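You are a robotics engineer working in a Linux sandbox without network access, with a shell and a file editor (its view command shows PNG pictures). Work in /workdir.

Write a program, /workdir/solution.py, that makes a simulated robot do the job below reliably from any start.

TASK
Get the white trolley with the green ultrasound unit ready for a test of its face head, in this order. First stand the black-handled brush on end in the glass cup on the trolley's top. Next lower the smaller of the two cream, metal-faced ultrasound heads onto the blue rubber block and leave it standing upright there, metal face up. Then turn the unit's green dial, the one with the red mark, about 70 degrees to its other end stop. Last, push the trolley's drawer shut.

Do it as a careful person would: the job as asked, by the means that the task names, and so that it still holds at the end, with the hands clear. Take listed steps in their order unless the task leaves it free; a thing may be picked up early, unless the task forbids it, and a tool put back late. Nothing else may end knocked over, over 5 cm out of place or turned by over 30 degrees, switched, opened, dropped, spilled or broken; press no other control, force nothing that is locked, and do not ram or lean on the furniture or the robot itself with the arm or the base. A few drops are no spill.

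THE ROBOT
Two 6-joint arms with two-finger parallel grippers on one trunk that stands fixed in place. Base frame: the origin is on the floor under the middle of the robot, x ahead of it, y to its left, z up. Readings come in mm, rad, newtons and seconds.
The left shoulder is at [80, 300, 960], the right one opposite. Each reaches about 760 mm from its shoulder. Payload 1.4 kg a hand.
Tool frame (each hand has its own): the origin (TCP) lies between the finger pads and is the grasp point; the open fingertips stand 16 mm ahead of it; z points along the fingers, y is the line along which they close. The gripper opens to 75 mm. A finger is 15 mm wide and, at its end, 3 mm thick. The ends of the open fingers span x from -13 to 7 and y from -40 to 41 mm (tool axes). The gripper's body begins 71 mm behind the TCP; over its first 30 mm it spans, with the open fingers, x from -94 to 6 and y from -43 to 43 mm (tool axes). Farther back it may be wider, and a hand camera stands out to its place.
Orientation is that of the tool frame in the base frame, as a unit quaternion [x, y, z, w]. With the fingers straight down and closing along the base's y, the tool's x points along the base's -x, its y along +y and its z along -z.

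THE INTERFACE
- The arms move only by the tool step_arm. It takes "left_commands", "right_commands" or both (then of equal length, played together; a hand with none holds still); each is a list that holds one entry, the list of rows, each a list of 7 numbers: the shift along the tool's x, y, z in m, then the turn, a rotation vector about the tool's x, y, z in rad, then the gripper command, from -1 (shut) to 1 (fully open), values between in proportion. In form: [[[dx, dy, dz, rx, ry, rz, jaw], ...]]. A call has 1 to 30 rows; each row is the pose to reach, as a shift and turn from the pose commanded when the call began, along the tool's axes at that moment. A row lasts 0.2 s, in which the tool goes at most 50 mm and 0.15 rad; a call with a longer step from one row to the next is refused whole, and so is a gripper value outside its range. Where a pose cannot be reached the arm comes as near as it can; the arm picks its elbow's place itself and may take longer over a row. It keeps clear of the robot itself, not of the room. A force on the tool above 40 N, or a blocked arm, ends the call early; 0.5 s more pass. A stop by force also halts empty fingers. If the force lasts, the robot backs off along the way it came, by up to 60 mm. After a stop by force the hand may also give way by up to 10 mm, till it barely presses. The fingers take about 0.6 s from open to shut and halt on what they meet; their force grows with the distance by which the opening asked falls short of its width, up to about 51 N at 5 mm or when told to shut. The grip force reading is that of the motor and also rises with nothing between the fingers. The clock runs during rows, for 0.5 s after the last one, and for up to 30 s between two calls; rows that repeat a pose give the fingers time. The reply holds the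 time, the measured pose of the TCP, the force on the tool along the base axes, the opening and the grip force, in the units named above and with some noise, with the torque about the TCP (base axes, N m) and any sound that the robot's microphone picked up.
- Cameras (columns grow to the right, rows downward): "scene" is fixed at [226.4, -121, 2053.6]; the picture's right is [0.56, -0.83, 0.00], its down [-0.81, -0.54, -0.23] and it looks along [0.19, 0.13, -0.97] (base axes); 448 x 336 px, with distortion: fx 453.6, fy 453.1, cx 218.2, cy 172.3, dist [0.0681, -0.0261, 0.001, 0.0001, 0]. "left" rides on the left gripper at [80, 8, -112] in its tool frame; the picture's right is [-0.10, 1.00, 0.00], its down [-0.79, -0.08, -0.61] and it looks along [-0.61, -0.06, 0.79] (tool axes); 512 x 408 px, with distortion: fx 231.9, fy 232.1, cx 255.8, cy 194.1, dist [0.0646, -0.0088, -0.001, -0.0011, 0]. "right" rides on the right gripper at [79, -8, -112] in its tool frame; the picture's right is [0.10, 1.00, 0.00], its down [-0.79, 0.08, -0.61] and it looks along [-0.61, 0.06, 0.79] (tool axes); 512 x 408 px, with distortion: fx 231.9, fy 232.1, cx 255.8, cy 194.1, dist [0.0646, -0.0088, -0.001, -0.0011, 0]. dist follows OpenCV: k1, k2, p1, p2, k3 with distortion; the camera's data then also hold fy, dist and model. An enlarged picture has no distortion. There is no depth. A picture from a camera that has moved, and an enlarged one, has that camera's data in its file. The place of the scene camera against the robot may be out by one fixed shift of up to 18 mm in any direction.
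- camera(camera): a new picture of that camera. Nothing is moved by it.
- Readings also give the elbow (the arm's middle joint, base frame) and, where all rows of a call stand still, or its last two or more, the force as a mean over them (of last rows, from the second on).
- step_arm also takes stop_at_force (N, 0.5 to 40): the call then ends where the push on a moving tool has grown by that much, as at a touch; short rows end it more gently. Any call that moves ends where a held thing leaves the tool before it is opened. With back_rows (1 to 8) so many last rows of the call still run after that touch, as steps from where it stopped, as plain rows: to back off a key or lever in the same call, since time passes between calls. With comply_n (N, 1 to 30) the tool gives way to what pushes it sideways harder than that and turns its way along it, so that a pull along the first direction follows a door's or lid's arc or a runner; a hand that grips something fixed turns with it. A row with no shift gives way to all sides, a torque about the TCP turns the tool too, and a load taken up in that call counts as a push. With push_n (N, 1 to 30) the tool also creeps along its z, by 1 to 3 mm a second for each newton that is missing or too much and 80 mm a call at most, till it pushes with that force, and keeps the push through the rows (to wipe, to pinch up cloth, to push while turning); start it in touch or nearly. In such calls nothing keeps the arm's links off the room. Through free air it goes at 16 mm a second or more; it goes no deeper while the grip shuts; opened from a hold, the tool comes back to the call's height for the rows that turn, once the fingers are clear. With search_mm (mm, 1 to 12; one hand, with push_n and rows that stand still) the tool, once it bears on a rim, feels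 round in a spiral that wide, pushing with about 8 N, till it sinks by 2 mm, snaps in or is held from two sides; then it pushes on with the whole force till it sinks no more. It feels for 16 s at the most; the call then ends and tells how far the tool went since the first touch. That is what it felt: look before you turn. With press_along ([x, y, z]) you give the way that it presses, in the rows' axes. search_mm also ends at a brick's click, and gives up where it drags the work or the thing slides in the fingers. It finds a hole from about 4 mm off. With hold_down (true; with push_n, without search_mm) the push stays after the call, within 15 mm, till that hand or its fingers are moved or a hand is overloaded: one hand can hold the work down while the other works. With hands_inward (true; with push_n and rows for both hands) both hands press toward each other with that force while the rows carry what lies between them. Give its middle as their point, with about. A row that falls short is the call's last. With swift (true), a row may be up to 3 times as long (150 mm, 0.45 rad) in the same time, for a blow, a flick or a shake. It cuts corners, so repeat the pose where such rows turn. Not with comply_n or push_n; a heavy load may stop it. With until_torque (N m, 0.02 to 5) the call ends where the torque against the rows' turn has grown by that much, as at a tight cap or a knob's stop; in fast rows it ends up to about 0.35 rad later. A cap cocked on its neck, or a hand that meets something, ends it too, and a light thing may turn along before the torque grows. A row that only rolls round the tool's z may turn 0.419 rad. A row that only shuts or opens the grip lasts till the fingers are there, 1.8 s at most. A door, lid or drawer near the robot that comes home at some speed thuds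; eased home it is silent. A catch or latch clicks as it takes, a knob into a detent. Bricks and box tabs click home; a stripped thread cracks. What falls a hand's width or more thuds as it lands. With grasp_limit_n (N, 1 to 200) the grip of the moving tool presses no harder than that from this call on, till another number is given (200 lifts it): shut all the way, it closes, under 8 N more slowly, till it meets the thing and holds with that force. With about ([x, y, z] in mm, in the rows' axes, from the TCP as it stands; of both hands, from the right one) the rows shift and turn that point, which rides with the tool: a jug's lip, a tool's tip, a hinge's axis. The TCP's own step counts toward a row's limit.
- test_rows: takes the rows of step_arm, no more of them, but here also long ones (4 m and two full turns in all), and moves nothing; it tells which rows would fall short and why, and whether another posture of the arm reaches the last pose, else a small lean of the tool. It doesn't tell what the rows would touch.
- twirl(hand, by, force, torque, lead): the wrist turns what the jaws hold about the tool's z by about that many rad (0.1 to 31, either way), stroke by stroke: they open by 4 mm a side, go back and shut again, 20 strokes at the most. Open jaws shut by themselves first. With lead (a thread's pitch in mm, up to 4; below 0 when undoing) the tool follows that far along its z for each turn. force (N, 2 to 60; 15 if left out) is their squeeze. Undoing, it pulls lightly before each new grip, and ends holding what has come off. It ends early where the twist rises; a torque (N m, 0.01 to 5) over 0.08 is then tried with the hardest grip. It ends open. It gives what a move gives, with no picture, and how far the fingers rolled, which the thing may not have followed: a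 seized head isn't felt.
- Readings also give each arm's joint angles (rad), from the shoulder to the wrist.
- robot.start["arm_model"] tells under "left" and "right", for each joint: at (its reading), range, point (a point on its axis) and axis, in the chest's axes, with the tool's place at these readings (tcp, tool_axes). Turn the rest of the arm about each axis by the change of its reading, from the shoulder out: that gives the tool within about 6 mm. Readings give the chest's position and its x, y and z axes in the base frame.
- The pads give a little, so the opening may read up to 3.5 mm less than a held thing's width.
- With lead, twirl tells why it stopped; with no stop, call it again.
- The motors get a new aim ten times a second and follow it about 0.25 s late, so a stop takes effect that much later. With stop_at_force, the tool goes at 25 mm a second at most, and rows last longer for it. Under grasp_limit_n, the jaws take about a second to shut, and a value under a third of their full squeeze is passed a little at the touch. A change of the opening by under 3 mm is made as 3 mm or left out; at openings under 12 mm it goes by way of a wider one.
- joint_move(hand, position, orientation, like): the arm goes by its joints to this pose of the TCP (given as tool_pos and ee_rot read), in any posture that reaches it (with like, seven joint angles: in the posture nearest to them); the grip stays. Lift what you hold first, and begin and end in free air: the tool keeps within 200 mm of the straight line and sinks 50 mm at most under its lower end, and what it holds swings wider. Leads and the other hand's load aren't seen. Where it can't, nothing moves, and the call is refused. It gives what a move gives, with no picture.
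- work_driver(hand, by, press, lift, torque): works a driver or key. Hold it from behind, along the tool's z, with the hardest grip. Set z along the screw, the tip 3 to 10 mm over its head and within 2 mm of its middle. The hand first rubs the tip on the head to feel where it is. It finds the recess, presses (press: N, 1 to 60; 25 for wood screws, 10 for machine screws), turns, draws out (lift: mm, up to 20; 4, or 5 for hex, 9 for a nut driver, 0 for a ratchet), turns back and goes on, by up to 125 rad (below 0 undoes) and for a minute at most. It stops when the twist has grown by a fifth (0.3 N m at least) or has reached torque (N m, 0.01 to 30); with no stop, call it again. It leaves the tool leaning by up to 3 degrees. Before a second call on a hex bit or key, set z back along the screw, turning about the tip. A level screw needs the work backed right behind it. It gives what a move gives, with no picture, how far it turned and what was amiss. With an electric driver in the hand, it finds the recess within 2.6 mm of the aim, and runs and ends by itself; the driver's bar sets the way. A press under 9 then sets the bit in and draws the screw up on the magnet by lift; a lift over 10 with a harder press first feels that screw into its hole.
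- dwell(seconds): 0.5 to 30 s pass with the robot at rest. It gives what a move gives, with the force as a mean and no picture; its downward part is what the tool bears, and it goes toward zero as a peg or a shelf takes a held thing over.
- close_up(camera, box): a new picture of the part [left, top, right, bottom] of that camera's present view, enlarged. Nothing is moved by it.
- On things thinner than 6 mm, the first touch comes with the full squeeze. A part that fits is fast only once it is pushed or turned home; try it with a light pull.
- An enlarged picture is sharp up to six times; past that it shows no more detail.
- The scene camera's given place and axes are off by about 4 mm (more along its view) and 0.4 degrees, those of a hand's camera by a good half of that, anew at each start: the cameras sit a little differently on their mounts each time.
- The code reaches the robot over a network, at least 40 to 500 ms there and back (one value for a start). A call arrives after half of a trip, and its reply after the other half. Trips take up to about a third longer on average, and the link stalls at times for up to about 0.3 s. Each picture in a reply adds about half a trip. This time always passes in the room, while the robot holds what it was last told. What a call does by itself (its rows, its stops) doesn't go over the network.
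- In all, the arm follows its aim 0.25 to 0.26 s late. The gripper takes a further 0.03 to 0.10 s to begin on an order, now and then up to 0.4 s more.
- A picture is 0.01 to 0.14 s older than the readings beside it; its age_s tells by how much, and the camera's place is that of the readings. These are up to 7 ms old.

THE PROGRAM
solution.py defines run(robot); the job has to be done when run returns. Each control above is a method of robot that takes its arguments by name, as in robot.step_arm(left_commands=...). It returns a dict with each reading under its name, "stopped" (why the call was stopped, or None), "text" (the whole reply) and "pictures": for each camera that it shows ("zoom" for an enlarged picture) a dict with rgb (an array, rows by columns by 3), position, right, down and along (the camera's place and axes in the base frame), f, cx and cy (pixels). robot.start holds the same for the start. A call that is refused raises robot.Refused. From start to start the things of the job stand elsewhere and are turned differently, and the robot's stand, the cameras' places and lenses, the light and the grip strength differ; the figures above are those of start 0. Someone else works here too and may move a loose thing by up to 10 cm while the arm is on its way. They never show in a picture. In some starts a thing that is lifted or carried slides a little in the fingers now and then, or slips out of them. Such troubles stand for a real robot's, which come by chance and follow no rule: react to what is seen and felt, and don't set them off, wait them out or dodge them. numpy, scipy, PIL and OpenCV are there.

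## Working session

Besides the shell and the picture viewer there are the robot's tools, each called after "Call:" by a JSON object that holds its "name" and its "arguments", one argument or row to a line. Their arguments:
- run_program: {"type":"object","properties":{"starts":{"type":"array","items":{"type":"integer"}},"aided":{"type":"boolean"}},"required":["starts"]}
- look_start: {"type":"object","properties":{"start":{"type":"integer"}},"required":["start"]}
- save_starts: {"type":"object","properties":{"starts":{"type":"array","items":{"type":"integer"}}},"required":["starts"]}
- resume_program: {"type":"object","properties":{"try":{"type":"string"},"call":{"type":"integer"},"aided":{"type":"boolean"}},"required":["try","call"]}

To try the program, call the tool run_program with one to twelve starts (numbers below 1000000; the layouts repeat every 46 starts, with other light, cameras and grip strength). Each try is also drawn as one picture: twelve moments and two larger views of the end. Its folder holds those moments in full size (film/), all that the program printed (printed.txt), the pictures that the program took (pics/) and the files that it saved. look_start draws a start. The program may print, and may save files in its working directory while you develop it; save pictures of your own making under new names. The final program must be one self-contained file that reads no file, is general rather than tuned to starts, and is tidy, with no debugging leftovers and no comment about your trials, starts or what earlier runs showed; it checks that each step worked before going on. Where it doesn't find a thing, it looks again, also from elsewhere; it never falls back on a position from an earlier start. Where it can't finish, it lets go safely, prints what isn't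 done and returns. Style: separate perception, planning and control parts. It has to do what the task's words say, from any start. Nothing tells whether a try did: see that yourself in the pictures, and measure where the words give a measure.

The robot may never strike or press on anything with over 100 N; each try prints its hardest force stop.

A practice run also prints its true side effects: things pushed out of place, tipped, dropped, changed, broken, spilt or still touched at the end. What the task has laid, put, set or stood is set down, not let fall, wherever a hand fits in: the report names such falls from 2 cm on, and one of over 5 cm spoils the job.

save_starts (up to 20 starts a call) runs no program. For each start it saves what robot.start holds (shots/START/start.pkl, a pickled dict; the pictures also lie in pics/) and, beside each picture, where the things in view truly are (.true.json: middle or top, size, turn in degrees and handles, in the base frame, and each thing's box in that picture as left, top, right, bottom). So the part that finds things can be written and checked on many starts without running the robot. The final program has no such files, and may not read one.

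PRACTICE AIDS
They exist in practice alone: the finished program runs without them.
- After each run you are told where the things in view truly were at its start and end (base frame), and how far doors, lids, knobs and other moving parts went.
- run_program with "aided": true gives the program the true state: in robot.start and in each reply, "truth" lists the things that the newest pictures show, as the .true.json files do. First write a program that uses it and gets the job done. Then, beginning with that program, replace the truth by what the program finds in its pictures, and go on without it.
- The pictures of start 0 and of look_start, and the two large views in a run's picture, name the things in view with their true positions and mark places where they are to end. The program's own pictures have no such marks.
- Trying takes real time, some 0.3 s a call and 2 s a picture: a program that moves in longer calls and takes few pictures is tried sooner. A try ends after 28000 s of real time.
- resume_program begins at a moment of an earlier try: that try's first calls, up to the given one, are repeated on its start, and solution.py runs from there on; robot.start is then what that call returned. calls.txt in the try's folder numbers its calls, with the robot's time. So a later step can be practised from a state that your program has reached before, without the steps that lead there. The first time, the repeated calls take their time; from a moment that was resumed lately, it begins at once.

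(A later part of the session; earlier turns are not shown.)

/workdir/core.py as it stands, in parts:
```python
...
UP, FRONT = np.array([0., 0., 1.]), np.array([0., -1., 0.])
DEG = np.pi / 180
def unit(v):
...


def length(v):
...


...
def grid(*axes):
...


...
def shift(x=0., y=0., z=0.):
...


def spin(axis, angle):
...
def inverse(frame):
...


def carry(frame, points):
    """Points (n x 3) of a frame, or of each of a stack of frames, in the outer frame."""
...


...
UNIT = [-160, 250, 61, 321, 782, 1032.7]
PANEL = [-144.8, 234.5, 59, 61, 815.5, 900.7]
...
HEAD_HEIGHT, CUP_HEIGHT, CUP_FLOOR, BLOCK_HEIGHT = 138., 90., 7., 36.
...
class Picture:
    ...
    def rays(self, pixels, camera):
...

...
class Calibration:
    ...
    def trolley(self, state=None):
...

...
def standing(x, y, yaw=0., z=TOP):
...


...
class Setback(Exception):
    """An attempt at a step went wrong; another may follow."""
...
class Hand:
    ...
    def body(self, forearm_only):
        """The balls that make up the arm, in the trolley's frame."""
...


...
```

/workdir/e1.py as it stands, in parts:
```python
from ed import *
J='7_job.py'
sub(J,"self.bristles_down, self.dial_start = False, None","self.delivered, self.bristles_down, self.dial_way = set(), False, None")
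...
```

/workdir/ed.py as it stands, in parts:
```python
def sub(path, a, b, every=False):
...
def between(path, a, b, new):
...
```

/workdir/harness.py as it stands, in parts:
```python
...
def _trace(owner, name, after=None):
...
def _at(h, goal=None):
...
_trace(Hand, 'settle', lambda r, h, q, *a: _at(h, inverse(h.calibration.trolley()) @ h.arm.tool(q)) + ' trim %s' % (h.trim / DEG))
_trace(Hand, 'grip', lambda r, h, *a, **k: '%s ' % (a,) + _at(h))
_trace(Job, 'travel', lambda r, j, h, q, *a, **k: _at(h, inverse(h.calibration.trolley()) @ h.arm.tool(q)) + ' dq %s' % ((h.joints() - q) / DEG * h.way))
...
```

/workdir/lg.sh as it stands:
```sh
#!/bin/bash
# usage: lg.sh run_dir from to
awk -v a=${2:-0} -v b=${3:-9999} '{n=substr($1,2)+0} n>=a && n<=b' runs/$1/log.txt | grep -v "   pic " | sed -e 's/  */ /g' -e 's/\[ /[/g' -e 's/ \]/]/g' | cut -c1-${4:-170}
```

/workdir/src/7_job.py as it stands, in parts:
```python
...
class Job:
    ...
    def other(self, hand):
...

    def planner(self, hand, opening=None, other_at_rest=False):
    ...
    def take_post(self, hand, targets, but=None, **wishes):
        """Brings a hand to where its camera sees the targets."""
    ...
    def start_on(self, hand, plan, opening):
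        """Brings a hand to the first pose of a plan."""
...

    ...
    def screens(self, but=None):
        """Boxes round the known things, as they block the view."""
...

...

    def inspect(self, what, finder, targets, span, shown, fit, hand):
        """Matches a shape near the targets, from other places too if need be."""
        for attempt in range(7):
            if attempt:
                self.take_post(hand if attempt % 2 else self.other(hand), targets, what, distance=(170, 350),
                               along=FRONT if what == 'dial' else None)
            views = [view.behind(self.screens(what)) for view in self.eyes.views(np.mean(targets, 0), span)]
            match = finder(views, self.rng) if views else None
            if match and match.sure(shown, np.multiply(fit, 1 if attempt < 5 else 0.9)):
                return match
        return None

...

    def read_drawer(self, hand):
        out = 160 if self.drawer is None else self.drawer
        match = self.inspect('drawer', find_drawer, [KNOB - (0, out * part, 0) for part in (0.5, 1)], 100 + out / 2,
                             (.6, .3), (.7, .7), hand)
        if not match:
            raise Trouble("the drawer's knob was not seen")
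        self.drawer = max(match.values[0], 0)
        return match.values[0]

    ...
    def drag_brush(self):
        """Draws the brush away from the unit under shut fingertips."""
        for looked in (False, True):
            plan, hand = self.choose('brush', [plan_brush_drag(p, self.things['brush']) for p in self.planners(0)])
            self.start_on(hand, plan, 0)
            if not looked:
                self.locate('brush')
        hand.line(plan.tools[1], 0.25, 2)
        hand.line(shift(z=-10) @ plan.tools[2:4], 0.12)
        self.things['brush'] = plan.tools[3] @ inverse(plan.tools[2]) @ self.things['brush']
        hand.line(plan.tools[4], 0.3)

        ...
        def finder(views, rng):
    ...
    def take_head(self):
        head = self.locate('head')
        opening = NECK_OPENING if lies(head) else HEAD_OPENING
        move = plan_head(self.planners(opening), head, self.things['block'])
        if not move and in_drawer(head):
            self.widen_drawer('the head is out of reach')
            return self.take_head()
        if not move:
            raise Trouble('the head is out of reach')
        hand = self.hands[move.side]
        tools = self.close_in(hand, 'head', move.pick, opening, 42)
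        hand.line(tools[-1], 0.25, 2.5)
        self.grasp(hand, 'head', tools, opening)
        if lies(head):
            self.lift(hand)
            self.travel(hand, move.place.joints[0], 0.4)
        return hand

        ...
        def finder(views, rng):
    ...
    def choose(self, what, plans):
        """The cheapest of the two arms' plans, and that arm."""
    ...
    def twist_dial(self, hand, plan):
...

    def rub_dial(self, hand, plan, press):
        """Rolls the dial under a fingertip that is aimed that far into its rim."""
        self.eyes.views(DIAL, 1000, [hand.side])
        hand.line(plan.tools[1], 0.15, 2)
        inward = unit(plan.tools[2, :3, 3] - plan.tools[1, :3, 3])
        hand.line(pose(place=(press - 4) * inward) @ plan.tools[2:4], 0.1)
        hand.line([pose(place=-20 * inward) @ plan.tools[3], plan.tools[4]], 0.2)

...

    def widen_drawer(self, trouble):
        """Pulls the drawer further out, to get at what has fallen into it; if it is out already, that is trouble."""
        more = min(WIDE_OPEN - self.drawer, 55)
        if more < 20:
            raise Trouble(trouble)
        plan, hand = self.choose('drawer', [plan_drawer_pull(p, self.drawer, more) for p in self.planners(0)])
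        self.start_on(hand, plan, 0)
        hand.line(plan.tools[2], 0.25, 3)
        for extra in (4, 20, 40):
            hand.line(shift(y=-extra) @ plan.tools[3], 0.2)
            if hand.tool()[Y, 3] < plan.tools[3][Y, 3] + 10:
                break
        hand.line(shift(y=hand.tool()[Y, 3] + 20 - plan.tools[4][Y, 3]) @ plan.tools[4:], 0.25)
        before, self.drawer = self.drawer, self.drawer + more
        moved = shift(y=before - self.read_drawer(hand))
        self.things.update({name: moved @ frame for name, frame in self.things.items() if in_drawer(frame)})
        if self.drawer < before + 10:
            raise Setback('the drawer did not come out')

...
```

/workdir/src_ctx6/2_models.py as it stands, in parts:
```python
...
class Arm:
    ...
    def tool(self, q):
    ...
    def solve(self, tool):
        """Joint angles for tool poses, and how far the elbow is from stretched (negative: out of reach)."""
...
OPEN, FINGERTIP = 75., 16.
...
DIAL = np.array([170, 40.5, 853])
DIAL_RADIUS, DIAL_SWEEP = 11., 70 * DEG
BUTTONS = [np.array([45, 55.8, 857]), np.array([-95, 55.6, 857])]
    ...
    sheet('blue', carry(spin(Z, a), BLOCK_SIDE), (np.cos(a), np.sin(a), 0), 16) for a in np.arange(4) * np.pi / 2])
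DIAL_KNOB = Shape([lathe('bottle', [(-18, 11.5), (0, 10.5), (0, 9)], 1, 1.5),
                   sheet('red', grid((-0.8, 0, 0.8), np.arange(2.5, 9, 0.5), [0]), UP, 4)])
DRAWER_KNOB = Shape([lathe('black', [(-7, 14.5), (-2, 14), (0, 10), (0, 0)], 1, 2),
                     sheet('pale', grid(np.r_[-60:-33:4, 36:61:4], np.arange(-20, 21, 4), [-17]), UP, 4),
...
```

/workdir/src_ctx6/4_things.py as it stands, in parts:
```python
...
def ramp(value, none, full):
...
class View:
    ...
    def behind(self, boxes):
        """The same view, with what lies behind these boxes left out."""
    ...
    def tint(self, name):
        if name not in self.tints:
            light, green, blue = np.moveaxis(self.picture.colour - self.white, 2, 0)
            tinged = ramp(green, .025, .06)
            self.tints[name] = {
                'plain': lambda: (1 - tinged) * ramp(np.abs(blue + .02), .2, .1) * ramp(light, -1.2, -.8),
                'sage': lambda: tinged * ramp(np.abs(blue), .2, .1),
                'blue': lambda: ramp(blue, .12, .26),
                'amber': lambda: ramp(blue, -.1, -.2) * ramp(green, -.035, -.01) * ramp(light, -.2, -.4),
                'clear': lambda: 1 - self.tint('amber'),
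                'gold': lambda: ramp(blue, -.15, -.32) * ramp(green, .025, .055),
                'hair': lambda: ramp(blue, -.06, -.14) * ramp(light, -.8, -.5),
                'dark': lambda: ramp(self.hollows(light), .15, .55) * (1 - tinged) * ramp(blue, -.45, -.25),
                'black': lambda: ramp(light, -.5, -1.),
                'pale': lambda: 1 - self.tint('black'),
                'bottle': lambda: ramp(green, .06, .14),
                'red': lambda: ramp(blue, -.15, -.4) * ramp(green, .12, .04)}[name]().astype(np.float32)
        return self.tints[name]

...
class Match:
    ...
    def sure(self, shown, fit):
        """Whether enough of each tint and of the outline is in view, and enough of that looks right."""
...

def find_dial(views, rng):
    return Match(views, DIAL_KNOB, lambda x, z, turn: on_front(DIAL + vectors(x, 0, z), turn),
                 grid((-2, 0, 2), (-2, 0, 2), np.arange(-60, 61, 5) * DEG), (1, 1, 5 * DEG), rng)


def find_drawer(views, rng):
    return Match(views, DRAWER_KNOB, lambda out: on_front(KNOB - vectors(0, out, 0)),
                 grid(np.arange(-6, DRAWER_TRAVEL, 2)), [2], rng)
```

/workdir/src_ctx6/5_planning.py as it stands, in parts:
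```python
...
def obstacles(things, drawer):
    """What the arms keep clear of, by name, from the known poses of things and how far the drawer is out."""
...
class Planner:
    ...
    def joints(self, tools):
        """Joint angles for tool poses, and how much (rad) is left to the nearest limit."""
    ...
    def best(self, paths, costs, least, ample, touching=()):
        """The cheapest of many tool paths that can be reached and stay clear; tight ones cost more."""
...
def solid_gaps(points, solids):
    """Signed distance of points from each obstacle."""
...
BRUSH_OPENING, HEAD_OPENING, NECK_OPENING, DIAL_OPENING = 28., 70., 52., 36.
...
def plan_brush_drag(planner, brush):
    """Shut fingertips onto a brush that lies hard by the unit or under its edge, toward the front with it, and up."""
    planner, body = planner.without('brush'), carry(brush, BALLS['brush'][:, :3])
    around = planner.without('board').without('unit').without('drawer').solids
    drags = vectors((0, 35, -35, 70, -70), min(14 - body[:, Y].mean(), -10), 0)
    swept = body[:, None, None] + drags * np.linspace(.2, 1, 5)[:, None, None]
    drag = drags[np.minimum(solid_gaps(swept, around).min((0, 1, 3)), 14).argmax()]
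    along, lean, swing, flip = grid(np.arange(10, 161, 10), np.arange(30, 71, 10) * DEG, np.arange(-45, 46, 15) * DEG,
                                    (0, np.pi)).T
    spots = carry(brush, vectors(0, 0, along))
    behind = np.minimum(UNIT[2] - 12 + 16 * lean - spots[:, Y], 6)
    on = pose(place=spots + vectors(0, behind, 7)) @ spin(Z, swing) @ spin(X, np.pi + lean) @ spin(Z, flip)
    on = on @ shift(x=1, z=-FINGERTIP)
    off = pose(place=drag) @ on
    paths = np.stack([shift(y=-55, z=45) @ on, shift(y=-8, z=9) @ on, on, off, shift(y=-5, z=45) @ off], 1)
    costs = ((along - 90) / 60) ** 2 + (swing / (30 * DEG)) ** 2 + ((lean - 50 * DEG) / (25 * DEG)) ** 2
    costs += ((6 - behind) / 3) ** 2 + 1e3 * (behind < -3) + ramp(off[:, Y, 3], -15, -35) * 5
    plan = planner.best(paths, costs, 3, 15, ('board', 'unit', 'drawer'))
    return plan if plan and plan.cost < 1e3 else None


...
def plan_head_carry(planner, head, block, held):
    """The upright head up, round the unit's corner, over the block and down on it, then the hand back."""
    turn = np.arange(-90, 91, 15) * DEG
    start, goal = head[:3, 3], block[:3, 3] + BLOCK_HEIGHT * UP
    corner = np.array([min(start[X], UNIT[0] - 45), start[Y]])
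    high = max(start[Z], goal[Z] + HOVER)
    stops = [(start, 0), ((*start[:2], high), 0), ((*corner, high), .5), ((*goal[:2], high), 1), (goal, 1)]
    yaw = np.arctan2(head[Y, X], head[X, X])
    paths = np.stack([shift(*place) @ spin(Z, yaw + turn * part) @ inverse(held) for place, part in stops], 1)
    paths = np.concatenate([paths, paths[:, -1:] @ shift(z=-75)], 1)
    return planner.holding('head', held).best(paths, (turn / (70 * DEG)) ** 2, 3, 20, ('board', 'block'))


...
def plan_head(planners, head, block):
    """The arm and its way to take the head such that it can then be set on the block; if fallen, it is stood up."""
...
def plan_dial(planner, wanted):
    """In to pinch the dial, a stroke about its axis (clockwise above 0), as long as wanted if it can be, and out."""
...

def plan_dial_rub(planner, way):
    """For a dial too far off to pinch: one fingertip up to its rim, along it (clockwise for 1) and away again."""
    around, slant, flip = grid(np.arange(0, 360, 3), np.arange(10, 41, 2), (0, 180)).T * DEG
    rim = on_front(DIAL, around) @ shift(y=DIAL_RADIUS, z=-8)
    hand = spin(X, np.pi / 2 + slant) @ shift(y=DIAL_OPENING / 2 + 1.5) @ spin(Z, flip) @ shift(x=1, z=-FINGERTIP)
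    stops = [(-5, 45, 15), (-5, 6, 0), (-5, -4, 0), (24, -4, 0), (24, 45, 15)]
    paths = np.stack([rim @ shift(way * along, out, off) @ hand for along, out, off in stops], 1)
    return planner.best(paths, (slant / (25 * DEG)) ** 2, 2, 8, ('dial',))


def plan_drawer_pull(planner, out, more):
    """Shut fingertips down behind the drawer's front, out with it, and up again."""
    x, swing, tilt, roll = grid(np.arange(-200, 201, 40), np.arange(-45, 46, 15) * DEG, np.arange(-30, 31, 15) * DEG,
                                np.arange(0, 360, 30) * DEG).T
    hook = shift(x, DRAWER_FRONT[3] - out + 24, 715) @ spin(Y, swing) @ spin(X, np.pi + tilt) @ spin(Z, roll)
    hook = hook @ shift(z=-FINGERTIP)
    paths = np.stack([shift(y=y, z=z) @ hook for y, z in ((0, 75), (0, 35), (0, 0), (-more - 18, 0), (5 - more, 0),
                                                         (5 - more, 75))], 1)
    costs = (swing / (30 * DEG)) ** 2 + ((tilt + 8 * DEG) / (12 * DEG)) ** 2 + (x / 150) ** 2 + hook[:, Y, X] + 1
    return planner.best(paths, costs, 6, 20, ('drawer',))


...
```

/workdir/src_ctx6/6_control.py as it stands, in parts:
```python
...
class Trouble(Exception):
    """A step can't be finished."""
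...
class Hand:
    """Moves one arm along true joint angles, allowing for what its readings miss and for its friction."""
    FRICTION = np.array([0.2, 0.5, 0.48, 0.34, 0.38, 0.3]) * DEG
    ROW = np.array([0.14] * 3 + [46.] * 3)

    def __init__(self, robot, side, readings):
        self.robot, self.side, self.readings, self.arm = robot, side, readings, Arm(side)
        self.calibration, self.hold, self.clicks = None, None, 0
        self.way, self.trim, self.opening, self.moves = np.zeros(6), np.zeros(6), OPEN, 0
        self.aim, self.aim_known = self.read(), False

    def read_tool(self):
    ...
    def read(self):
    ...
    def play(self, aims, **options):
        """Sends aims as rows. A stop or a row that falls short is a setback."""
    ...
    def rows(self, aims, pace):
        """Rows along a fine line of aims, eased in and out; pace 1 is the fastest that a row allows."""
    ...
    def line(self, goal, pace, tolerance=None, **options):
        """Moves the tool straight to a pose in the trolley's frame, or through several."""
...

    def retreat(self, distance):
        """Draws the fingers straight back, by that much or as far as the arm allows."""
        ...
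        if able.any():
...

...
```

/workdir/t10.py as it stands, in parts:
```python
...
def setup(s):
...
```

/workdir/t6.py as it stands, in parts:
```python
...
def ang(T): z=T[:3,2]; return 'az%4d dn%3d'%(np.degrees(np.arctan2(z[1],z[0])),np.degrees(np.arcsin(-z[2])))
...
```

```bash
cd /workdir && rm dialviews.pkl && cat > e2.py <<'EOF'
from ed import *
J='7_job.py'
between('2_models.py',"DIAL_KNOB = ","DRAWER_KNOB = ","")
sub('4_things.py',"""                'bottle': lambda: ramp(green, .06, .14),
""","")
between('4_things.py',"def find_dial(","def find_drawer(",'''def find_mark(views):
    """How far clockwise from upright the dial's red mark points, by the most frontal view that shows all of it."""
    for view in sorted(views, key=lambda view: -unit(DIAL - view.eye)[Y]):
        sight = unit(DIAL - view.eye)
        depth = (DIAL[Y] - view.eye[Y]) / np.maximum(view.rays[..., Y], 1e-3)
        spots = view.eye + view.rays * depth[..., None] - DIAL
        red = (view.tint('red') > .5) & (length(spots) < 25) & (view.depth > depth - 15)
        if sight[Y] > 0.2 and red.sum() > 20:
            smear = MARK_HEIGHT * sight[[X, Z]] / sight[Y]
            squares, axes = np.linalg.eigh(12 * np.cov(spots[red][:, [X, Z]].T) - np.outer(smear, smear))
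            if squares[0] < 4.5 ** 2 and 7 ** 2 < squares[1] < 13 ** 2:
                return np.arctan(axes[0, 1] / axes[1, 1])
    return None


''')
sub('2_models.py',"DIAL_RADIUS, DIAL_SWEEP = 11., 70 * DEG","DIAL_RADIUS, DIAL_SWEEP, MARK_HEIGHT = 11., 70 * DEG, 1.4")
between(J,"    def inspect(self","    def read_drawer(",'''    def glances(self, what, targets, span, hand, **wishes):
        """Yields views of the targets: from where the cameras are, then from one other place after another."""
        for attempt in range(7):
            if attempt:
                self.take_post(hand if attempt % 2 else self.other(hand), targets, what, distance=(170, 350), **wishes)
            yield [view.behind(self.screens(what)) for view in self.eyes.views(np.mean(targets, 0), span)]

    def inspect(self, what, finder, targets, span, shown, fit, hand):
        """Matches a shape near the targets; None if no view shows it."""
        for attempt, views in enumerate(self.glances(what, targets, span, hand)):
            match = finder(views, self.rng) if views else None
            if match and match.sure(shown, np.multiply(fit, 1 if attempt < 5 else 0.9)):
                return match
        return None

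    def read_dial(self, hand):
        for views in self.glances('dial', [DIAL], 40, hand, along=FRONT):
            angle = find_mark(views)
            if angle is not None:
                return angle
        raise Trouble("the dial's mark was not seen")

''')
between(J,"    def rub_dial(self","    def widen_drawer",'''    def rub_dial(self, hand, plan, force):
        """Rolls the dial under the edge of a finger that bears down on it with that force."""
        hand.line(plan.tools[1], 0.15, 2)
        hand.line(plan.tools[2], 0.1)
        forward = unit(plan.tools[3, :3, 3] - plan.tools[2, :3, 3])
        hand.bear(-force * UP)
        hand.line(plan.tools[3], 0.1)
        hand.bear(force / 2 * forward)
        hand.bear(force * (UP - forward / 2))
        hand.line(plan.tools[4:], 0.2)

    def turn_dial(self):
        """The mark sweeps evenly about upright. It is stroked across until the dial clicks or goes no further."""
        angle, stalls, force = self.read_dial(self.hands['right']), 0, 6
        way = self.dial_way = self.dial_way or -np.sign(angle)
        for _ in range(9):
            planners = self.planners(DIAL_OPENING)
            stroke = np.clip(DIAL_SWEEP / 2 - way * angle, 0, DIAL_SWEEP - 6 * DEG) + 20 * DEG
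            twists = [plan_dial(planner, way * stroke) for planner in planners]
            plan, hand = self.choose('dial', twists if any(twists) else [plan_dial_rub(p, way) for p in planners])
            self.start_on(hand, plan, DIAL_OPENING)
            clicks = hand.clicks
            if any(twists):
                self.twist_dial(hand, plan)
            else:
                self.rub_dial(hand, plan, force)
            before, angle = angle, self.read_dial(hand)
            stalls = stalls + 1 if way * (angle - before) < 6 * DEG else 0
            force = min(force + 3 * stalls, 15)
            if way * angle > DIAL_SWEEP / 2 - 12 * DEG and (hand.clicks > clicks or stalls > 1):
                return
        raise Trouble('the dial does not go to its other stop')

''')
between('5_planning.py',"def plan_dial_rub(","def plan_drawer_pull(",'''def plan_dial_rub(planner, way):
    """For a dial too far off to pinch: a finger down onto its top, across it (clockwise for 1), up and away."""
    pitch, slant, roll, near, stroke = grid(*[np.arange(*span) * DEG for span in ((2, 21, 2), (8, 25), (0, 21, 10))],
                                            (1, -2), (14, 11, 8, 6)).T
    hand = spin(Z, slant) @ spin(Y, np.pi / 2 + pitch) @ spin(Z, roll) @ shift(-6, -DIAL_OPENING / 2 - 1.5, -FINGERTIP)
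    first, last = (near, near + stroke)[::int(way)]
    stops = [(-45, -20, 35), (first, 0, 14), (first, 0, 0), (last, 0, 0), (last - 3, 0, 16), (-45, -20, 35)]
    paths = np.stack([shift(*(DIAL + (0, 6, DIAL_RADIUS))) @ shift(*stop) @ hand for stop in stops], 1)
    return planner.best(paths, (14 - stroke) / 6 + (1 - near) / 3, 2, 10, ('dial',))


''')
sub('6_control.py',"""    ROW = np.array(""","""    STIFFNESS = np.array([80., 80., 80., 10., 10., 10.]) * 1000
    ROW = np.array(""")
sub('6_control.py',"""    def retreat(self, distance):""",'''    def bear(self, force):
        """Winds up the soft joints so that the tool, where it is, presses with that much more force (N)."""
        tools = inverse(self.calibration.trolley()) @ self.arm.tool(self.joints() + 1e-4 * np.eye(7, 6, -1))
        change = (tools[1:, :3, 3] - tools[0, :3, 3]) @ force / 1e-4 / self.STIFFNESS
        self.trim = self.trim + change
        self.play(self.rows(np.linspace(self.aim, self.aim + change, 20), 0.25))

    def retreat(self, distance):''')
sub('/workdir/harness.py',"_trace(Hand, 'grip',","_trace(Hand, 'bear', lambda r, h, f: '%s ' % f + _at(h) + ' aim-read %s q %s' % ((h.aim - h.read()) / DEG, h.joints() / DEG))\n_trace(Hand, 'grip',")
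EOF
python e2.py && python build.py && cat > t16b.py <<'EOF'
from t10 import *
np.set_printoptions(precision=1,suppress=True,linewidth=220)
for s in (15,19,24):
    th,P=setup(s); del th['brush']; p=P(36,th)[0]
    for lb in (.18,.26,.34):
      p.least_bend=lb; t0=time.time(); r=plan_dial_rub(p,1)
      print(s, r and (round(r.cost,1), r.clearance, ang(r.tools[2]), carry(r.tools[2:4],[(6,19.5,16)])[:,0], p.arm.solve(p.trolley@r.tools)[1]*100),time.time()-t0)
EOF
python t16b.py; cat inject.py | head -60
```

```text
2038 lines; longest 120
15 (np.float64(0.0), np.float32(10.861343), 'az  23 dn 17', array([[171. ,  46.5, 864. ],
       [185. ,  46.5, 864. ]]), array([105.1,  66.3,  67.5,  48.6,  51.4, 105.1])) 0.03911304473876953
15 (np.float64(0.0), np.float32(11.101688), 'az  17 dn 15', array([[171. ,  46.5, 864. ],
       [185. ,  46.5, 864. ]]), array([115.8,  80.7,  81.4,  66.3,  69. , 115.8])) 0.03598761558532715
15 (np.float64(0.0), np.float32(11.278217), 'az  21 dn  9', array([[171. ,  46.5, 864. ],
       [185. ,  46.5, 864. ]]), array([119. ,  84.4,  84.3,  69.9,  73.3, 119. ])) 0.03482937812805176
19 (np.float64(3.0), np.float32(7.6838036), 'az  14 dn  7', array([[171. ,  46.5, 864. ],
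       [177. ,  46.5, 864. ]]), array([91.5, 39.5, 39.3, 24.8, 33. , 91.5])) 0.25864267349243164
19 (np.float64(3.5), np.float32(6.7069664), 'az  13 dn  7', array([[171. ,  46.5, 864. ],
       [177. ,  46.5, 864. ]]), array([92.7, 42. , 41.8, 28.5, 35.9, 92.7])) 0.21251511573791504
19 (np.float64(4.5), np.float32(4.639065), 'az  11 dn  7', array([[171. ,  46.5, 864. ],
       [177. ,  46.5, 864. ]]), array([94.9, 46.2, 46. , 34.4, 40.8, 94.9])) 0.14130926132202148
24 (np.float64(2.5), np.float32(7.8741455), 'az  14 dn  5', array([[171. ,  46.5, 864. ],
       [179. ,  46.5, 864. ]]), array([94.1, 44.5, 43.9, 26.2, 34.8, 94.1])) 0.21103835105895996
24 (np.float64(3.0), np.float32(7.8741455), 'az  14 dn  5', array([[171. ,  46.5, 864. ],
       [179. ,  46.5, 864. ]]), array([94.1, 44.5, 43.9, 26.2, 34.8, 94.1])) 0.16079187393188477
24 (np.float64(3.5), np.float32(6.9825935), 'az  13 dn  5', array([[171. ,  46.5, 864. ],
       [177. ,  46.5, 864. ]]), array([95.3, 46.7, 46.2, 34.6, 41.5, 95.3])) 0.11110043525695801
# ---------------- dev only: self-made mishaps, to test the recoveries
_done = set()
def _once(k):
    if k in _done or k not in _MODES: return False
    _done.add(k); _log('INJECT', k); return True
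def _let_go(job, hand):
    hand.grip(min(hand.width() + 20, 75)); hand.line(hand.tool() @ shift(z=-25), .3); hand.grip(0); job.check_hold(hand)
_pb = Job.pinch_brush
def _pinch(job, hand, pick):
    _pb(job, hand, pick)
    if _once('drawer'):
        b = hand.tool() @ hand.hold.pose @ shift(z=87)
        hand.line(shift(y=-60 - b[Y, 3]) @ hand.tool(), .3); _let_go(job, hand)
    if _once('carry'):
        hand.line(shift(z=40, y=15) @ hand.tool(), .3); _let_go(job, hand)
Job.pinch_brush = _pinch
_tb = Job.take_brush
def _take(job):
    if _once('under'):
        b = job.locate('brush')
        plan, hand = job.choose('brush', [plan_brush_drag(p, b) for p in job.planners(0)])
        job.start_on(hand, plan, 0); hand.line(plan.tools[1], .25, 2)
        dy = 60 - carry(b, [(0, 0, 87)])[0, Y]
        hand.line(shift(y=-25) @ plan.tools[2], .2); hand.line(shift(y=-25, z=-11) @ plan.tools[2], .2)
        hand.line(shift(y=dy - 11, z=-11) @ plan.tools[2], .12); hand.line(plan.tools[0], .3)
    return _tb(job)
Job.take_brush = _take
_hp = Job.head_path
_cnt = [0]
def _head_path(job, hand):
    _cnt[0] += 1
    if _cnt[0] == 2 and _once('head'): _let_go(job, hand)
    if _cnt[0] == 2 and _once('topple'):
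        h = hand.tool() @ hand.hold.pose
        goal = shift(h[0, 3] + 10, 18, 775) @ spin(Y, 24 * DEG) @ pose(h[:3, :3]) @ inverse(hand.hold.pose)
        hand.line(goal, .3); _let_go(job, hand)
    return _hp(job, hand)
Job.head_path = _head_path
```

```bash
cd /workdir && python - <<'EOF'
from ed import *
sub('5_planning.py',"(14 - stroke) / 6 + (1 - near) / 3","(14 - stroke) / 2 + (1 - near) / 2")
sub('7_job.py',"raise Trouble('the head is out of reach')","raise Setback('the head is out of reach')")
EOF
python build.py; grep -h "TRUE face\|TRUE mask" runs/01[3-8]*/log.txt | wc -l; cat > t29.py <<'EOF'
from t10 import *
rng=np.random.default_rng(1); bad=0;n=0
for s in list(range(0,46,3))+[16,19]:
    th,P=setup(s); th['brush']=th['cup']@shift(0,-22,7)@spin(X,-0.5); h0=th['head'][:2,3].copy(); line='%d %s:'%(s,h0)
    for _ in range(5):
        while True:
            a=rng.uniform(0,7); p=h0+rng.uniform(50,100)*np.array([np.cos(a),np.sin(a)])
            room={k:v for k,v in obstacles(th,100).items() if k in('unit','block','cup','frame')}
            if p[1]>0 and p[0]>-262 and solid_gaps(np.array([[*p,z] for z in (790,820,880)]),np.array(sum(room.values(),[]))).min()>(26): break
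        t=dict(th,head=standing(*p)); m=plan_head(P(70,t),t['head'],t['block']); n+=1; bad+=m is None
        line+=' %s %s'%(p,'%s%.1f/%d'%(m.side[0],m.cost,m.pick.clearance) if m else 'NONE')
    print(line,flush=True)
print(bad,n)
EOF
timeout 570 python t29.py
```

```text
2038 lines; longest 120
475
0 [-190.   10.]: [-116.   31.] NONE [-243.    6.] l0.0/20 [-119.    9.] l0.4/20 [-116.   19.] r1.0/20 [-125.   18.] l0.9/19
3 [-161.    7.]: [-90.  20.] r1.0/19 [-103.   21.] r1.0/18 [-105.   25.] r2.4/13 [-112.   21.] r1.0/17 [-244.   18.] l0.1/20
6 [-190.   10.]: [-136.   18.] l0.5/21 [-243.   22.] l0.0/20 [-111.   27.] r2.7/16 [-244.    4.] l0.0/20 [-102.   30.] NONE
9 [-97.  12.]: [-15.  27.] r2.6/16 [-45.   1.] r0.6/21 [-38.   0.] r0.6/21 [-38.  13.] r0.7/21 [-2.  5.] r0.6/21
12 [-190.   10.]: [-135.   13.] l0.4/21 [-119.    7.] l0.4/21 [-132.   19.] l0.6/18 [-134.    1.] l0.2/21 [-240.   20.] l0.0/20
15 [-216.    8.]: [-130.    2.] l0.3/18 [-124.   33.] NONE [-129.   15.] l0.4/19 [-170.   35.] l1.9/21 [-156.   22.] l0.6/21
18 [-190.   11.]: [-127.   10.] r0.7/21 [-113.   32.] NONE [-130.   13.] r0.7/21 [-134.   25.] r1.8/14 [-254.   19.] l1.4/20
21 [-179.    5.]: [-242.   12.] l0.0/20 [-129.   26.] r2.3/12 [-128.   17.] l0.6/17 [-234.    6.] l0.0/20 [-81.  16.] l1.3/18
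24 [-190.   11.]: [-139.   21.] l1.8/12 [-139.   14.] l0.7/19 [-124.   16.] l2.1/11 [-103.   32.] NONE [-117.   16.] l2.6/10
27 [-190.   10.]: [-254.   16.] l1.5/20 [-114.   13.] l0.7/21 [-137.   26.] l1.9/16 [-242.   14.] l0.0/20 [-108.   17.] l0.9/17
30 [-190.   10.]: [-102.   25.] r2.5/13 [-134.   32.] NONE [-141.   24.] l1.3/20 [-125.   17.] l0.8/20 [-136.    8.] l0.4/21
33 [-190.   10.]: [-107.    3.] l0.6/21 [-123.   19.] r1.0/20 [-132.   30.] l4.0/9 [-101.   28.] r3.5/15 [-94.   1.] l0.6/15
36 [-131.   12.]: [-225.    1.] l0.0/20 [-58.  33.] NONE [-50.  19.] r0.9/20 [-190.   18.] l0.1/19 [-72.  32.] NONE
39 [-107.   21.]: [-192.    0.] l0.0/20 [-26.  30.] r3.8/13 [-56.   5.] r0.7/21 [-42.   6.] r0.6/20 [-53.   9.] r0.7/21
42 [-226.    5.]: [-170.   16.] l0.2/21 [-133.   12.] l0.4/21 [-142.   23.] l1.1/21 [-139.   24.] l1.2/19 [-156.   31.] l2.6/20
45 [-122.    9.]: [-184.    7.] l0.2/21 [-27.  17.] r0.9/17 [-58.  24.] r1.6/14 [-65.   2.] l0.6/21 [-68.  16.] r0.9/21
16 [-190.   11.]: [-102.   20.] l1.8/13 [-142.   31.] l3.1/18 [-114.   16.] l0.8/18 [-125.   16.] l0.6/16 [-251.   19.] l0.9/20
19 [-108.   14.]: [-28.  22.] NONE [-16.  22.] NONE [-9. 19.] NONE [-21.  32.] NONE [-199.   14.] l0.0/20
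12 90
```

```bash
cd /workdir && python - <<'EOF'
from ed import *
sub('5_planning.py',"""    start, goal = head[:3, 3], block[:3, 3] + BLOCK_HEIGHT * UP
""","""    start, goal = head[:3, 3].copy(), block[:3, 3] + BLOCK_HEIGHT * UP
    if start[X] > UNIT[0] - 25:
        start[Y] = min(start[Y], PANEL[2] - 38)
""")
sub('5_planning.py',"min(14 - body[:, Y].mean(), -10)","min(14 - body[:, Y].mean(), -20)")
sub('7_job.py',"""        hand.line(shift(z=-10) @ plan.tools[2:4], 0.12)
""","""        hand.line(shift(z=-13) @ [plan.tools[2], shift(y=-8) @ plan.tools[3]], 0.12)
""")
EOF
python build.py; sed -i 's/for s in list(range(0,46,3))+\[16,19\]/for s in (0,6,15,18,24,30,36)/' t29.py; timeout 400 python t29.py; ./mk.sh
```

```text
2040 lines; longest 120
0 [-190.   10.]: [-116.   31.] r1.9/12 [-243.    6.] l0.0/20 [-119.    9.] l0.4/20 [-116.   19.] r1.0/20 [-125.   18.] l0.9/19
6 [-190.   10.]: [-119.   24.] r1.2/15 [-132.   24.] l1.2/14 [-134.   29.] l1.4/12 [-141.   25.] l0.8/20 [-136.   18.] l0.5/21
15 [-216.    8.]: [-137.   24.] l0.9/17 [-128.   28.] l2.0/11 [-164.   34.] l0.3/20 [-169.   31.] l0.2/21 [-168.   33.] l0.2/21
18 [-190.   11.]: [-108.   26.] r1.5/17 [-139.    0.] l0.3/21 [-132.   12.] r0.7/21 [-95.   5.] r0.7/21 [-135.   13.] r0.7/21
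24 [-190.   11.]: [-119.    8.] l0.7/18 [-132.   19.] l2.3/11 [-134.    1.] l0.3/21 [-240.   21.] l0.0/20 [-104.    5.] l0.6/21
30 [-190.   10.]: [-102.   17.] r1.0/21 [-130.   24.] r1.3/14 [-126.    9.] l0.4/21 [-113.   31.] r1.9/12 [-129.   12.] l0.4/21
36 [-131.   12.]: [-195.    0.] l0.0/20 [-221.   20.] l0.0/20 [-75.  26.] r1.3/16 [-218.   14.] l0.0/20 [-194.   20.] l0.0/20
0 35
2040 lines; longest 120
```

Call:
{"name": "run_program", "arguments": {
  "starts": [19,24],
  "aided": true
}}

```text
start 19: the program ran to its end; ended at 274 s after 149 calls; force stops 0; side effects: none; picture: runs/019_start19/film.png
truly, at the start (base frame, mm): mask brush middle [697.0, 275.0, 770.0], turned 0.0 degrees; stick cup middle [410.0, 465.0, 810.0], turned -90.0 degrees; face ultrasound head middle [542.0, 278.0, 834.0], turned 23.0 degrees; test block middle [420.0, 360.0, 783.0], turned -90.0 degrees; ultrasound unit head dial middle [820.0, 314.0, 853.0], turned to 0.0 degrees (shut 0.0, open 70.0); white trolley drawer middle [650.0, 264.0, 671.0], slid to 100.0 (shut 0.0, open 270.0); eye shield middle [479.0, 324.0, 654.0], turned -4.0 degrees; eye shield middle [481.0, 256.0, 654.0], turned 4.0 degrees; lip wands box middle [415.0, 560.0, 796.0], turned 0.0 degrees; ultrasound unit start button middle [695.0, 323.0, 857.0], slid to -0.0 (shut 0.0, open 2.0); body ultrasound head middle [535.0, 510.0, 1106.0], turned -90.0 degrees; gel pad sachet middle [634.0, 259.0, 651.0], turned -1.0 degrees; ultrasound unit middle [695.0, 455.0, 979.0], turned 0.0 degrees; skin prep bottle middle [405.0, 375.0, 481.0], turned -42.0 degrees
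truly, at the end (base frame, mm): mask brush middle [697.0, 277.0, 770.0], turned -4.0 degrees; stick cup middle [410.0, 465.0, 810.0], turned -90.0 degrees; face ultrasound head middle [542.0, 278.0, 834.0], turned 23.0 degrees; test block middle [420.0, 360.0, 783.0], turned -90.0 degrees; ultrasound unit head dial middle [820.0, 314.0, 853.0], turned to 0.0 degrees (shut 0.0, open 70.0); white trolley drawer middle [650.0, 264.0, 671.0], slid to 100.0 (shut 0.0, open 270.0); body ultrasound head middle [535.0, 510.0, 1106.0], turned -90.0 degrees; lip wands box middle [415.0, 560.0, 796.0], turned 0.0 degrees; ultrasound unit power button middle [555.0, 323.0, 857.0], slid to -0.0 (shut 0.0, open 2.0); eye shield middle [480.0, 396.0, 654.0], turned 3.0 degrees
truly, parts that move: ultrasound unit head dial turns from 0 (shut) to 70 (open) degrees: 0 at the start, 0 to 0 on the way, 0 at the end; white trolley drawer slides from 0 (shut) to 270 (open) mm: 100 at the start, 100 to 100 on the way, 100 at the end; ultrasound unit start button slides from 0 (shut) to 2 (open) mm: -0 at the start, -0 to -0 on the way, -0 at the end; ultrasound unit power button slides from 0 (shut) to 2 (open) mm: -0 at the start, -0 to -0 on the way, -0 at the end
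Setback: the brush is not where it was
Setback: the brush is not where it was
Setback: the brush is not in the fingers
Stopped: the brush could not be brought within reach. Not done: stand the brush in the cup; set the face head on the block; turn the dial; shut the drawer
calls 149 pics 65 456s

start 24: the program ran to its end; ended at 301 s after 133 calls; force stops 0; side effects: none; picture: runs/019_start24/film.png
truly, at the start (base frame, mm): mask brush middle [640.0, 275.0, 770.0], turned 6.0 degrees; stick cup middle [425.0, 459.0, 810.0], turned 180.0 degrees; face ultrasound head middle [460.0, 275.0, 834.0], turned -90.0 degrees; test block middle [420.0, 360.0, 783.0], turned -90.0 degrees; ultrasound unit head dial middle [820.0, 314.0, 853.0], turned to 0.0 degrees (shut 0.0, open 70.0); white trolley drawer middle [650.0, 264.0, 671.0], slid to 100.0 (shut 0.0, open 270.0); ultrasound unit power button middle [555.0, 323.0, 857.0], slid to -0.0 (shut 0.0, open 2.0); eye shield middle [479.0, 324.0, 654.0], turned -4.0 degrees; eye shield middle [481.0, 256.0, 654.0], turned 4.0 degrees; lip wands box middle [415.0, 560.0, 796.0], turned 0.0 degrees; ultrasound unit start button middle [695.0, 323.0, 857.0], slid to -0.0 (shut 0.0, open 2.0); body ultrasound head middle [535.0, 510.0, 1106.0], turned -90.0 degrees; gel pad sachet middle [634.0, 259.0, 651.0], turned -1.0 degrees; gel pad sachet middle [635.0, 394.0, 651.0], turned -1.0 degrees; ultrasound unit middle [695.0, 455.0, 979.0], turned 0.0 degrees; skin prep bottle middle [405.0, 375.0, 481.0], turned -42.0 degrees
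truly, at the end (base frame, mm): mask brush middle [416.0, 474.0, 847.0], turned -67.0 degrees; stick cup middle [425.0, 459.0, 810.0], turned 180.0 degrees; face ultrasound head middle [427.0, 359.0, 870.0], turned -105.0 degrees; test block middle [420.0, 360.0, 783.0], turned -90.0 degrees; ultrasound unit head dial middle [820.0, 314.0, 853.0], turned to 69.7 degrees (shut 0.0, open 70.0); white trolley drawer middle [650.0, 364.0, 671.0], slid to -0.0 (shut 0.0, open 270.0); body ultrasound head middle [535.0, 510.0, 1106.0], turned -90.0 degrees; lip wands box middle [415.0, 560.0, 796.0], turned 0.0 degrees; ultrasound unit power button middle [555.0, 323.0, 857.0], slid to -0.0 (shut 0.0, open 2.0); ultrasound unit middle [695.0, 455.0, 979.0], turned 0.0 degrees
truly, parts that move: ultrasound unit head dial turns from 0 (shut) to 70 (open) degrees: 0 at the start, 0 to 70 on the way, 69.7 at the end; white trolley drawer slides from 0 (shut) to 270 (open) mm: 100 at the start, -0 to 100 on the way, -0 at the end; ultrasound unit power button slides from 0 (shut) to 2 (open) mm: -0 at the start, -0 to -0 on the way, -0 at the end; ultrasound unit start button slides from 0 (shut) to 2 (open) mm: -0 at the start, -0 to -0 on the way, -0 at the end
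Setback: the brush is not standing in the cup
The job is done.
calls 133 pics 59 555s
```

```bash
cd /workdir && ./lg.sh 019_start24 40 140 210 | grep -v "align\|plan_view\|settle"
```

```text
[41] find_held Match(v[-0.56, -1.4, 3.26, 0.06] z1044 s[43 99 99 20] f[97 66 87 73] e1133) 
[41] find_cup Match(v[-222.88, 197.31] z765 s[70 4 81] f[88 99 71] e574) 
[42] TRUE mask brush ((-233, 201, 863), -62, 73)
[42] line left at [-241.7 203.1 903.1] miss [-0.7 0.3 -1.5] [-0.1 0.2 0.1] w8.1 F[-0.3 0.4 2.4] 13.3s
[43] TRUE mask brush ((-234, 210, 847), -67, 62)
[43] grip (28.0,) left at [-242.7 203.2 901.8] w28.1 F[0.2 0.6 1.] 3.5s
[46] find_standing_brush Match(v[5.05, -38.11, -0.19, 0.85] z887 s[99 99 99 77] f[94 74 2 75] e4589) 
[46] PRINT Setback: the brush is not standing in the cup
[48] find_standing_brush Match(v[5.13, -32.28, -0.19, 0.69] z906 s[99 99 99 74] f[94 80 8 76] e4550) 
[52] find_head Match(v[-250.92, 229.01] z765 s[40 99 94] f[68 3 64] e1044) 
[53] travel left at [-379.7 154.7 1038.9] miss [0.5 -1.2 -0.5] [-0. -0.1 0.1] w28.1 F[-1.2 -1.9 -4.3] dq [-0.3 0.1 -0.2 -0.2 -0. 0.4] 6.9s
[54] travel right at [-303.7 -159.7 1018.1] miss [-0.5 -1.6 -0.7] [-0. 0. -0.3] w75.1 F[-3.3 -4. -2.5] dq [-0. -0.3 -0.6 0.2 0.2 0.2] 5.6s
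[59] find_head Match(v[-188.46, 11.08] z765 s[99 99 131] f[99 92 65] e2509) 
[59] plan_head Move(c0.1 left Plan(c0.0 clr19 p[-192.1 9. 879.1] z[49.7 28.7 -81.9]) Plan(c0.1 clr19 p[-275.3 82.9 976.6] z[55.4 14.8 -81.9])) 
[60] travel right at [-386.9 -679.4 1040.4] miss [-0.9 1.8 1.] [0.4 -0. 0.] w75.1 F[-0.8 1. -1.2] dq [-0.1 0.2 -0.2 0.4 0.4 -0.1] 7.0s
[61] grip (70.0,) left at [-379.9 154.2 1040.4] w69.9 F[-0.2 -0.4 -2.1] 2.2s
[62] travel left at [-234.5 -16.4 946.6] miss [-0.2 -1. -2.2] [-0.1 0.4 -0.2] w69.9 F[0.4 0.4 2.] dq [0.1 0.3 0. 0. -0.2 -0.] 4.2s
[63] find_head Match(v[-190.31, 11.54] z765 s[99 99 120] f[99 97 58] e2486) 
[64] line left at [-215.5 -3.8 913.8] miss [-0.6 -1.2 0.2] [-0.1 0.1 -0.1] w69.9 F[0.5 -1.1 2.5] 3.5s
[65] find_head Match(v[-190.74, 11.08] z765 s[99 99 120] f[99 96 60] e2814) 
[66] line left at [-195.7 8.3 878.] miss [-1.3 -0.6 -1.1] [0.1 -0.1 -0.] w69.9 F[-0.4 -0.7 1.6] 3.7s
[67] grip (0, 35) left at [-195.2 8.7 877.] w48.9 F[0. -0.2 1.4] 3.7s
[68] TRUE face ultrasound head ((-197, 12, 893), -90, 2)
[68] line left at [-200.3 9.4 934.9] miss [-5.1 0.7 -7.3] [0. 1.8 -0.1] w48.9 F[-0.8 1. -3.9] 5.2s
[69] find_held Match(v[-2.59, 0.03, -0.83, 0.02] z823 s[96 73 70] f[98 92 62] e2530) 
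[70] TRUE face ultrasound head ((-205, 10, 891), -90, 1)
[71] TRUE face ultrasound head ((-201, 12, 898), -90, 1)
[71] line left at [-206.4 9.1 939.9] miss [-0.7 0.6 0.] [0.3 0. -0.1] w48.9 F[0.7 -0.4 -4.7] 6.9s
[72] TRUE face ultrasound head ((-232, 94, 896), -105, 1)
[73] TRUE face ultrasound head ((-232, 95, 895), -105, 1)
[74] TRUE face ultrasound head ((-228, 94, 898), -105, 1)
[74] line left at [-234.1 93.5 941.] miss [1.4 -0.1 1.1] [0.2 -0.1 0.1] w48.9 F[-2.5 0.4 -1.4] 11.0s
[75] travel right at [-261.6 -143.3 963.2] miss [-0.6 -1.1 -1.4] [-0.1 0.3 0.2] w75.1 F[0.4 -0.7 2.2] dq [-0.2 -0.1 0.2 -0.2 0.4 -0.] 9.8s
[78] find_held Match(v[0.66, 0.39, 0.75, -0.01] z828 s[97 67 102] f[95 38 65] e1704) 
[78] find_held Match(v[0.5, -0.79, -0.02, -0.01] z829 s[97 74 102] f[96 70 70] e5072) 2.1s
[78] find_block Match(v[-231.5, 94.7, 0.02] z765 s[96] f[98] e2301) 
[78] review_head off 4.3 lean 0.8 7.3s
[79] TRUE face ultrasound head ((-224, 94, 870), -105, 1)
[79] line left at [-230.7 93.6 912.3] miss [3.3 0.2 5.2] [0.4 -0.9 -0.1] w48.9 F[0.3 -0.2 1.3] 12.4s
[81] TRUE face ultrasound head ((-224, 95, 870), -105, 1)
[81] find_held Match(v[-0.28, 0.79, 0.31, 0.02] z800 s[95 60 98] f[92 38 67] e1625) 
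[81] find_held Match(v[-0.46, 0.23, -0.22, 0.02] z801 s[96 74 98] f[92 74 72] e5030) 2.0s
[81] find_block Match(v[-231.81, 94.97, 0.0] z765 s[74] f[98] e2253) 
[81] review_head off 7.7 lean 0.6 6.1s
[82] TRUE face ultrasound head ((-224, 95, 870), -105, 0)
[82] grip (70.0,) left at [-230.8 93.9 912.1] w69.9 F[-0.9 0. 1.7] 9.0s
[83] TRUE face ultrasound head ((-223, 95, 870), -105, 0)
[86] find_head Match(v[-223.42, 95.29] z801 s[99 99 134] f[96 93 69] e6537) 
[88] find_mark -0.62 
[88] plan_dial None 
[88] plan_dial None 
[88] plan_dial_rub Plan(c3.8 clr3 p[113.1 4.6 906.1] z[98.2 17.3 -7.]) 
[88] plan_dial_rub None 
[89] travel right at [-387.2 -681.2 1040.3] miss [-0.2 0.1 0.9] [0.1 -0.2 0.1] w75.1 F[1. 0.5 -1.3] dq [0.1 0.1 0.1 0.1 -0.1 -0.1] 7.8s
[90] grip (36.0,) left at [-270.1 83.1 981.] w35.9 F[0.1 0.7 -1.8] 2.8s
[91] travel left at [113.9 4.9 909.1] miss [0.9 0.3 3.] [-0.1 -0.1 -0.] w35.9 F[-6.6 0.5 1.4] dq [0.1 -0.2 0.3 -0.4 -0.1 0.1] 7.7s
[93] line left at [159.4 24.2 885.8] miss [0.3 -0.4 0.7] [0.1 -0.1 -0.3] w35.9 F[1.4 -0.5 -0.1] 9.1s
[94] line left at [158.8 25.4 872.7] miss [-0.2 0.8 1.6] [0.3 0.2 0.1] w35.9 F[-6.7 0.7 1.7] 3.9s
[95] bear [-0. -0. -6.] left at [158. 24.7 866.2] w35.9 F[-1.7 0.1 6.7] aim-read [0.2 3.5 1.5 7.4 -0.1 -0.3] q [-3.6 78.6 44.4 -28.3 -14.1 -0.7] 5.3s
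[96] TRUE ultrasound unit head dial 33.1
[96] line left at [171.9 23.5 864.9] miss [-1.2 -1.1 -6.2] [0.6 1.3 -0.1] w35.9 F[-9.9 0.4 8.1] 12.1s
[97] TRUE ultrasound unit head dial 40.4
[97] bear [3. 0. 0.] left at [173.5 23.3 865.6] w35.9 F[-4.6 -0.9 7.4] aim-read [0.4 1.6 5.1 4.3 0.8 -0.9] q [-3.7 88. 24.7 -17.4 -14. -0.5] 2.9s
[98] TRUE ultrasound unit head dial 42.7
[98] bear [-3. 0. 6.] left at [174.6 24. 869.] w35.9 F[-7.3 -0.6 2.3] aim-read [0.3 -1. 1.5 0.6 0.2 -0.3] q [-3.6 87.6 26.4 -20.6 -14. -0.9] 6.3s
[99] TRUE ultrasound unit head dial 42.6
[99] line left at [112.8 5.3 897.2] miss [-0.3 0.7 -8.9] [-0. 0.8 -0.] w35.9 F[6.3 0. -1.8] 11.3s
[104] find_mark 0.11 
[104] plan_dial None 
[104] plan_dial None 
[104] plan_dial_rub Plan(c3.9 clr3 p[113.1 4.6 906.1] z[98.2 17.3 -7.]) 
[104] plan_dial_rub None 
[105] grip (36.0,) left at [112.4 4.6 900.4] w35.9 F[6.9 -0.3 -1.7] 2.1s
[106] travel left at [112.7 4. 900.6] miss [-0.3 -0.6 -5.5] [-0.1 0.3 -0.2] w35.9 F[2. 0.5 -1.2] dq [-0. -0.5 -0. 0.3 -0.2 -0.1] 
[108] line left at [160.4 24. 885.6] miss [1.3 -0.6 0.5] [-0.3 -0.3 0.1] w35.9 F[-9. 0.4 1.9] 9.4s
[109] line left at [159.5 24.6 872.] miss [0.4 -0. 0.9] [0.1 0. -0.1] w35.9 F[-1. 0.3 3.] 6.1s
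[110] bear [-0. -0. -6.] left at [158.9 23.6 868.4] w35.9 F[1.4 -1.2 6.2] aim-read [0.3 3.7 2.1 8.6 -0. -0.4] q [-3.7 78.9 44.2 -29.3 -13.5 -0.3] 6.2s
[111] REPLY None click []
[111] TRUE ultrasound unit head dial 70.0
[111] line left at [171.4 23.2 867.3] miss [-1.7 -1.4 -3.8] [0.6 1. -0.1] w35.9 F[-9.4 -1.4 9.] 11.6s
[112] bear [3. 0. 0.] left at [173.2 22.8 867.3] w35.9 F[-9.8 -0.4 8.3] aim-read [0.6 2.4 4. 5.2 0.7 -0.9] q [-3.8 87.9 24.7 -17.8 -14.4 -0.5] 3.0s
[113] bear [-3. 0. 6.] left at [174.1 23.2 871.9] w35.9 F[4.7 -1.1 -0.5] aim-read [0.4 0.1 -0.1 1.8 0. -0.5] q [-3.8 87.2 26.9 -21.2 -14.3 -0.8] 6.6s
[114] TRUE ultrasound unit head dial 69.7
[114] line left at [113. 5.6 893.8] miss [-0.1 1. -12.3] [-0.1 1.1 -0.1] w35.9 F[7.3 -0.9 -2.5] 11.3s
[118] find_mark 0.59 
[120] find_drawer Match(v[102.39] z708 s[99 99] f[97 99] e139) 
[120] plan_drawer Plan(c2.2 clr26 p[-100.9 -32.3 709.1] z[68.3 68.3 -25.9]) 
[120] plan_drawer Plan(c1.4 clr31 p[-154. -36.3 709.1] z[25. 93.3 -25.9]) 
[122] travel left at [-379.9 156.2 1039.] miss [0.3 0.5 -0.4] [-0.2 0.1 0.1] w35.9 F[2.4 -0.3 1.1] dq [0.2 -0.2 -0.1 0. 0.2 0.] 12.1s
[123] grip (0,) right at [-385.5 -682.2 1040.] w0.0 F[-0.3 -0.9 -2.1] 2.0s
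[124] travel right at [-153.6 -176.9 713.] miss [0.4 1.9 3.8] [0.1 -0.3 0.2] w0.0 F[-1.4 -2. 4.3] dq [0.1 -0.5 -0. -0.3 0. 0.1] 7.2s
[125] REPLY None click []
[125] TRUE white trolley drawer -0.0
[125] line right at [-150. -35. 711.4] miss [4. -4.7 2.3] [-0.1 -0.2 -0.5] w0.0 F[-6.6 -9.2 5.8] 10.4s
[126] line right at [-157.4 -88.9 700.9] miss [-3.4 -2.5 -8.2] [-0.5 0.5 0.] w0.0 F[3.1 3.2 -4.] 4.5s
[130] find_drawer Match(v[2.03] z708 s[99 99] f[91 99] e541) 
[130] PRINT The job is done.
[131] grip (28.0,) right at [-156.6 -89. 702.3] w28.1 F[2.6 3.3 -3.9] 
[133] travel right at [-387.6 -681.5 1038.1] miss [-1. -0.3 -1.3] [0.1 0.5 -0.3] w28.1 F[2. -0.1 1.] dq [0.1 -0.2 0.1 0.2 0.1 0.1] 7.2s
[133] PRINT calls 133 pics 59 555s
```

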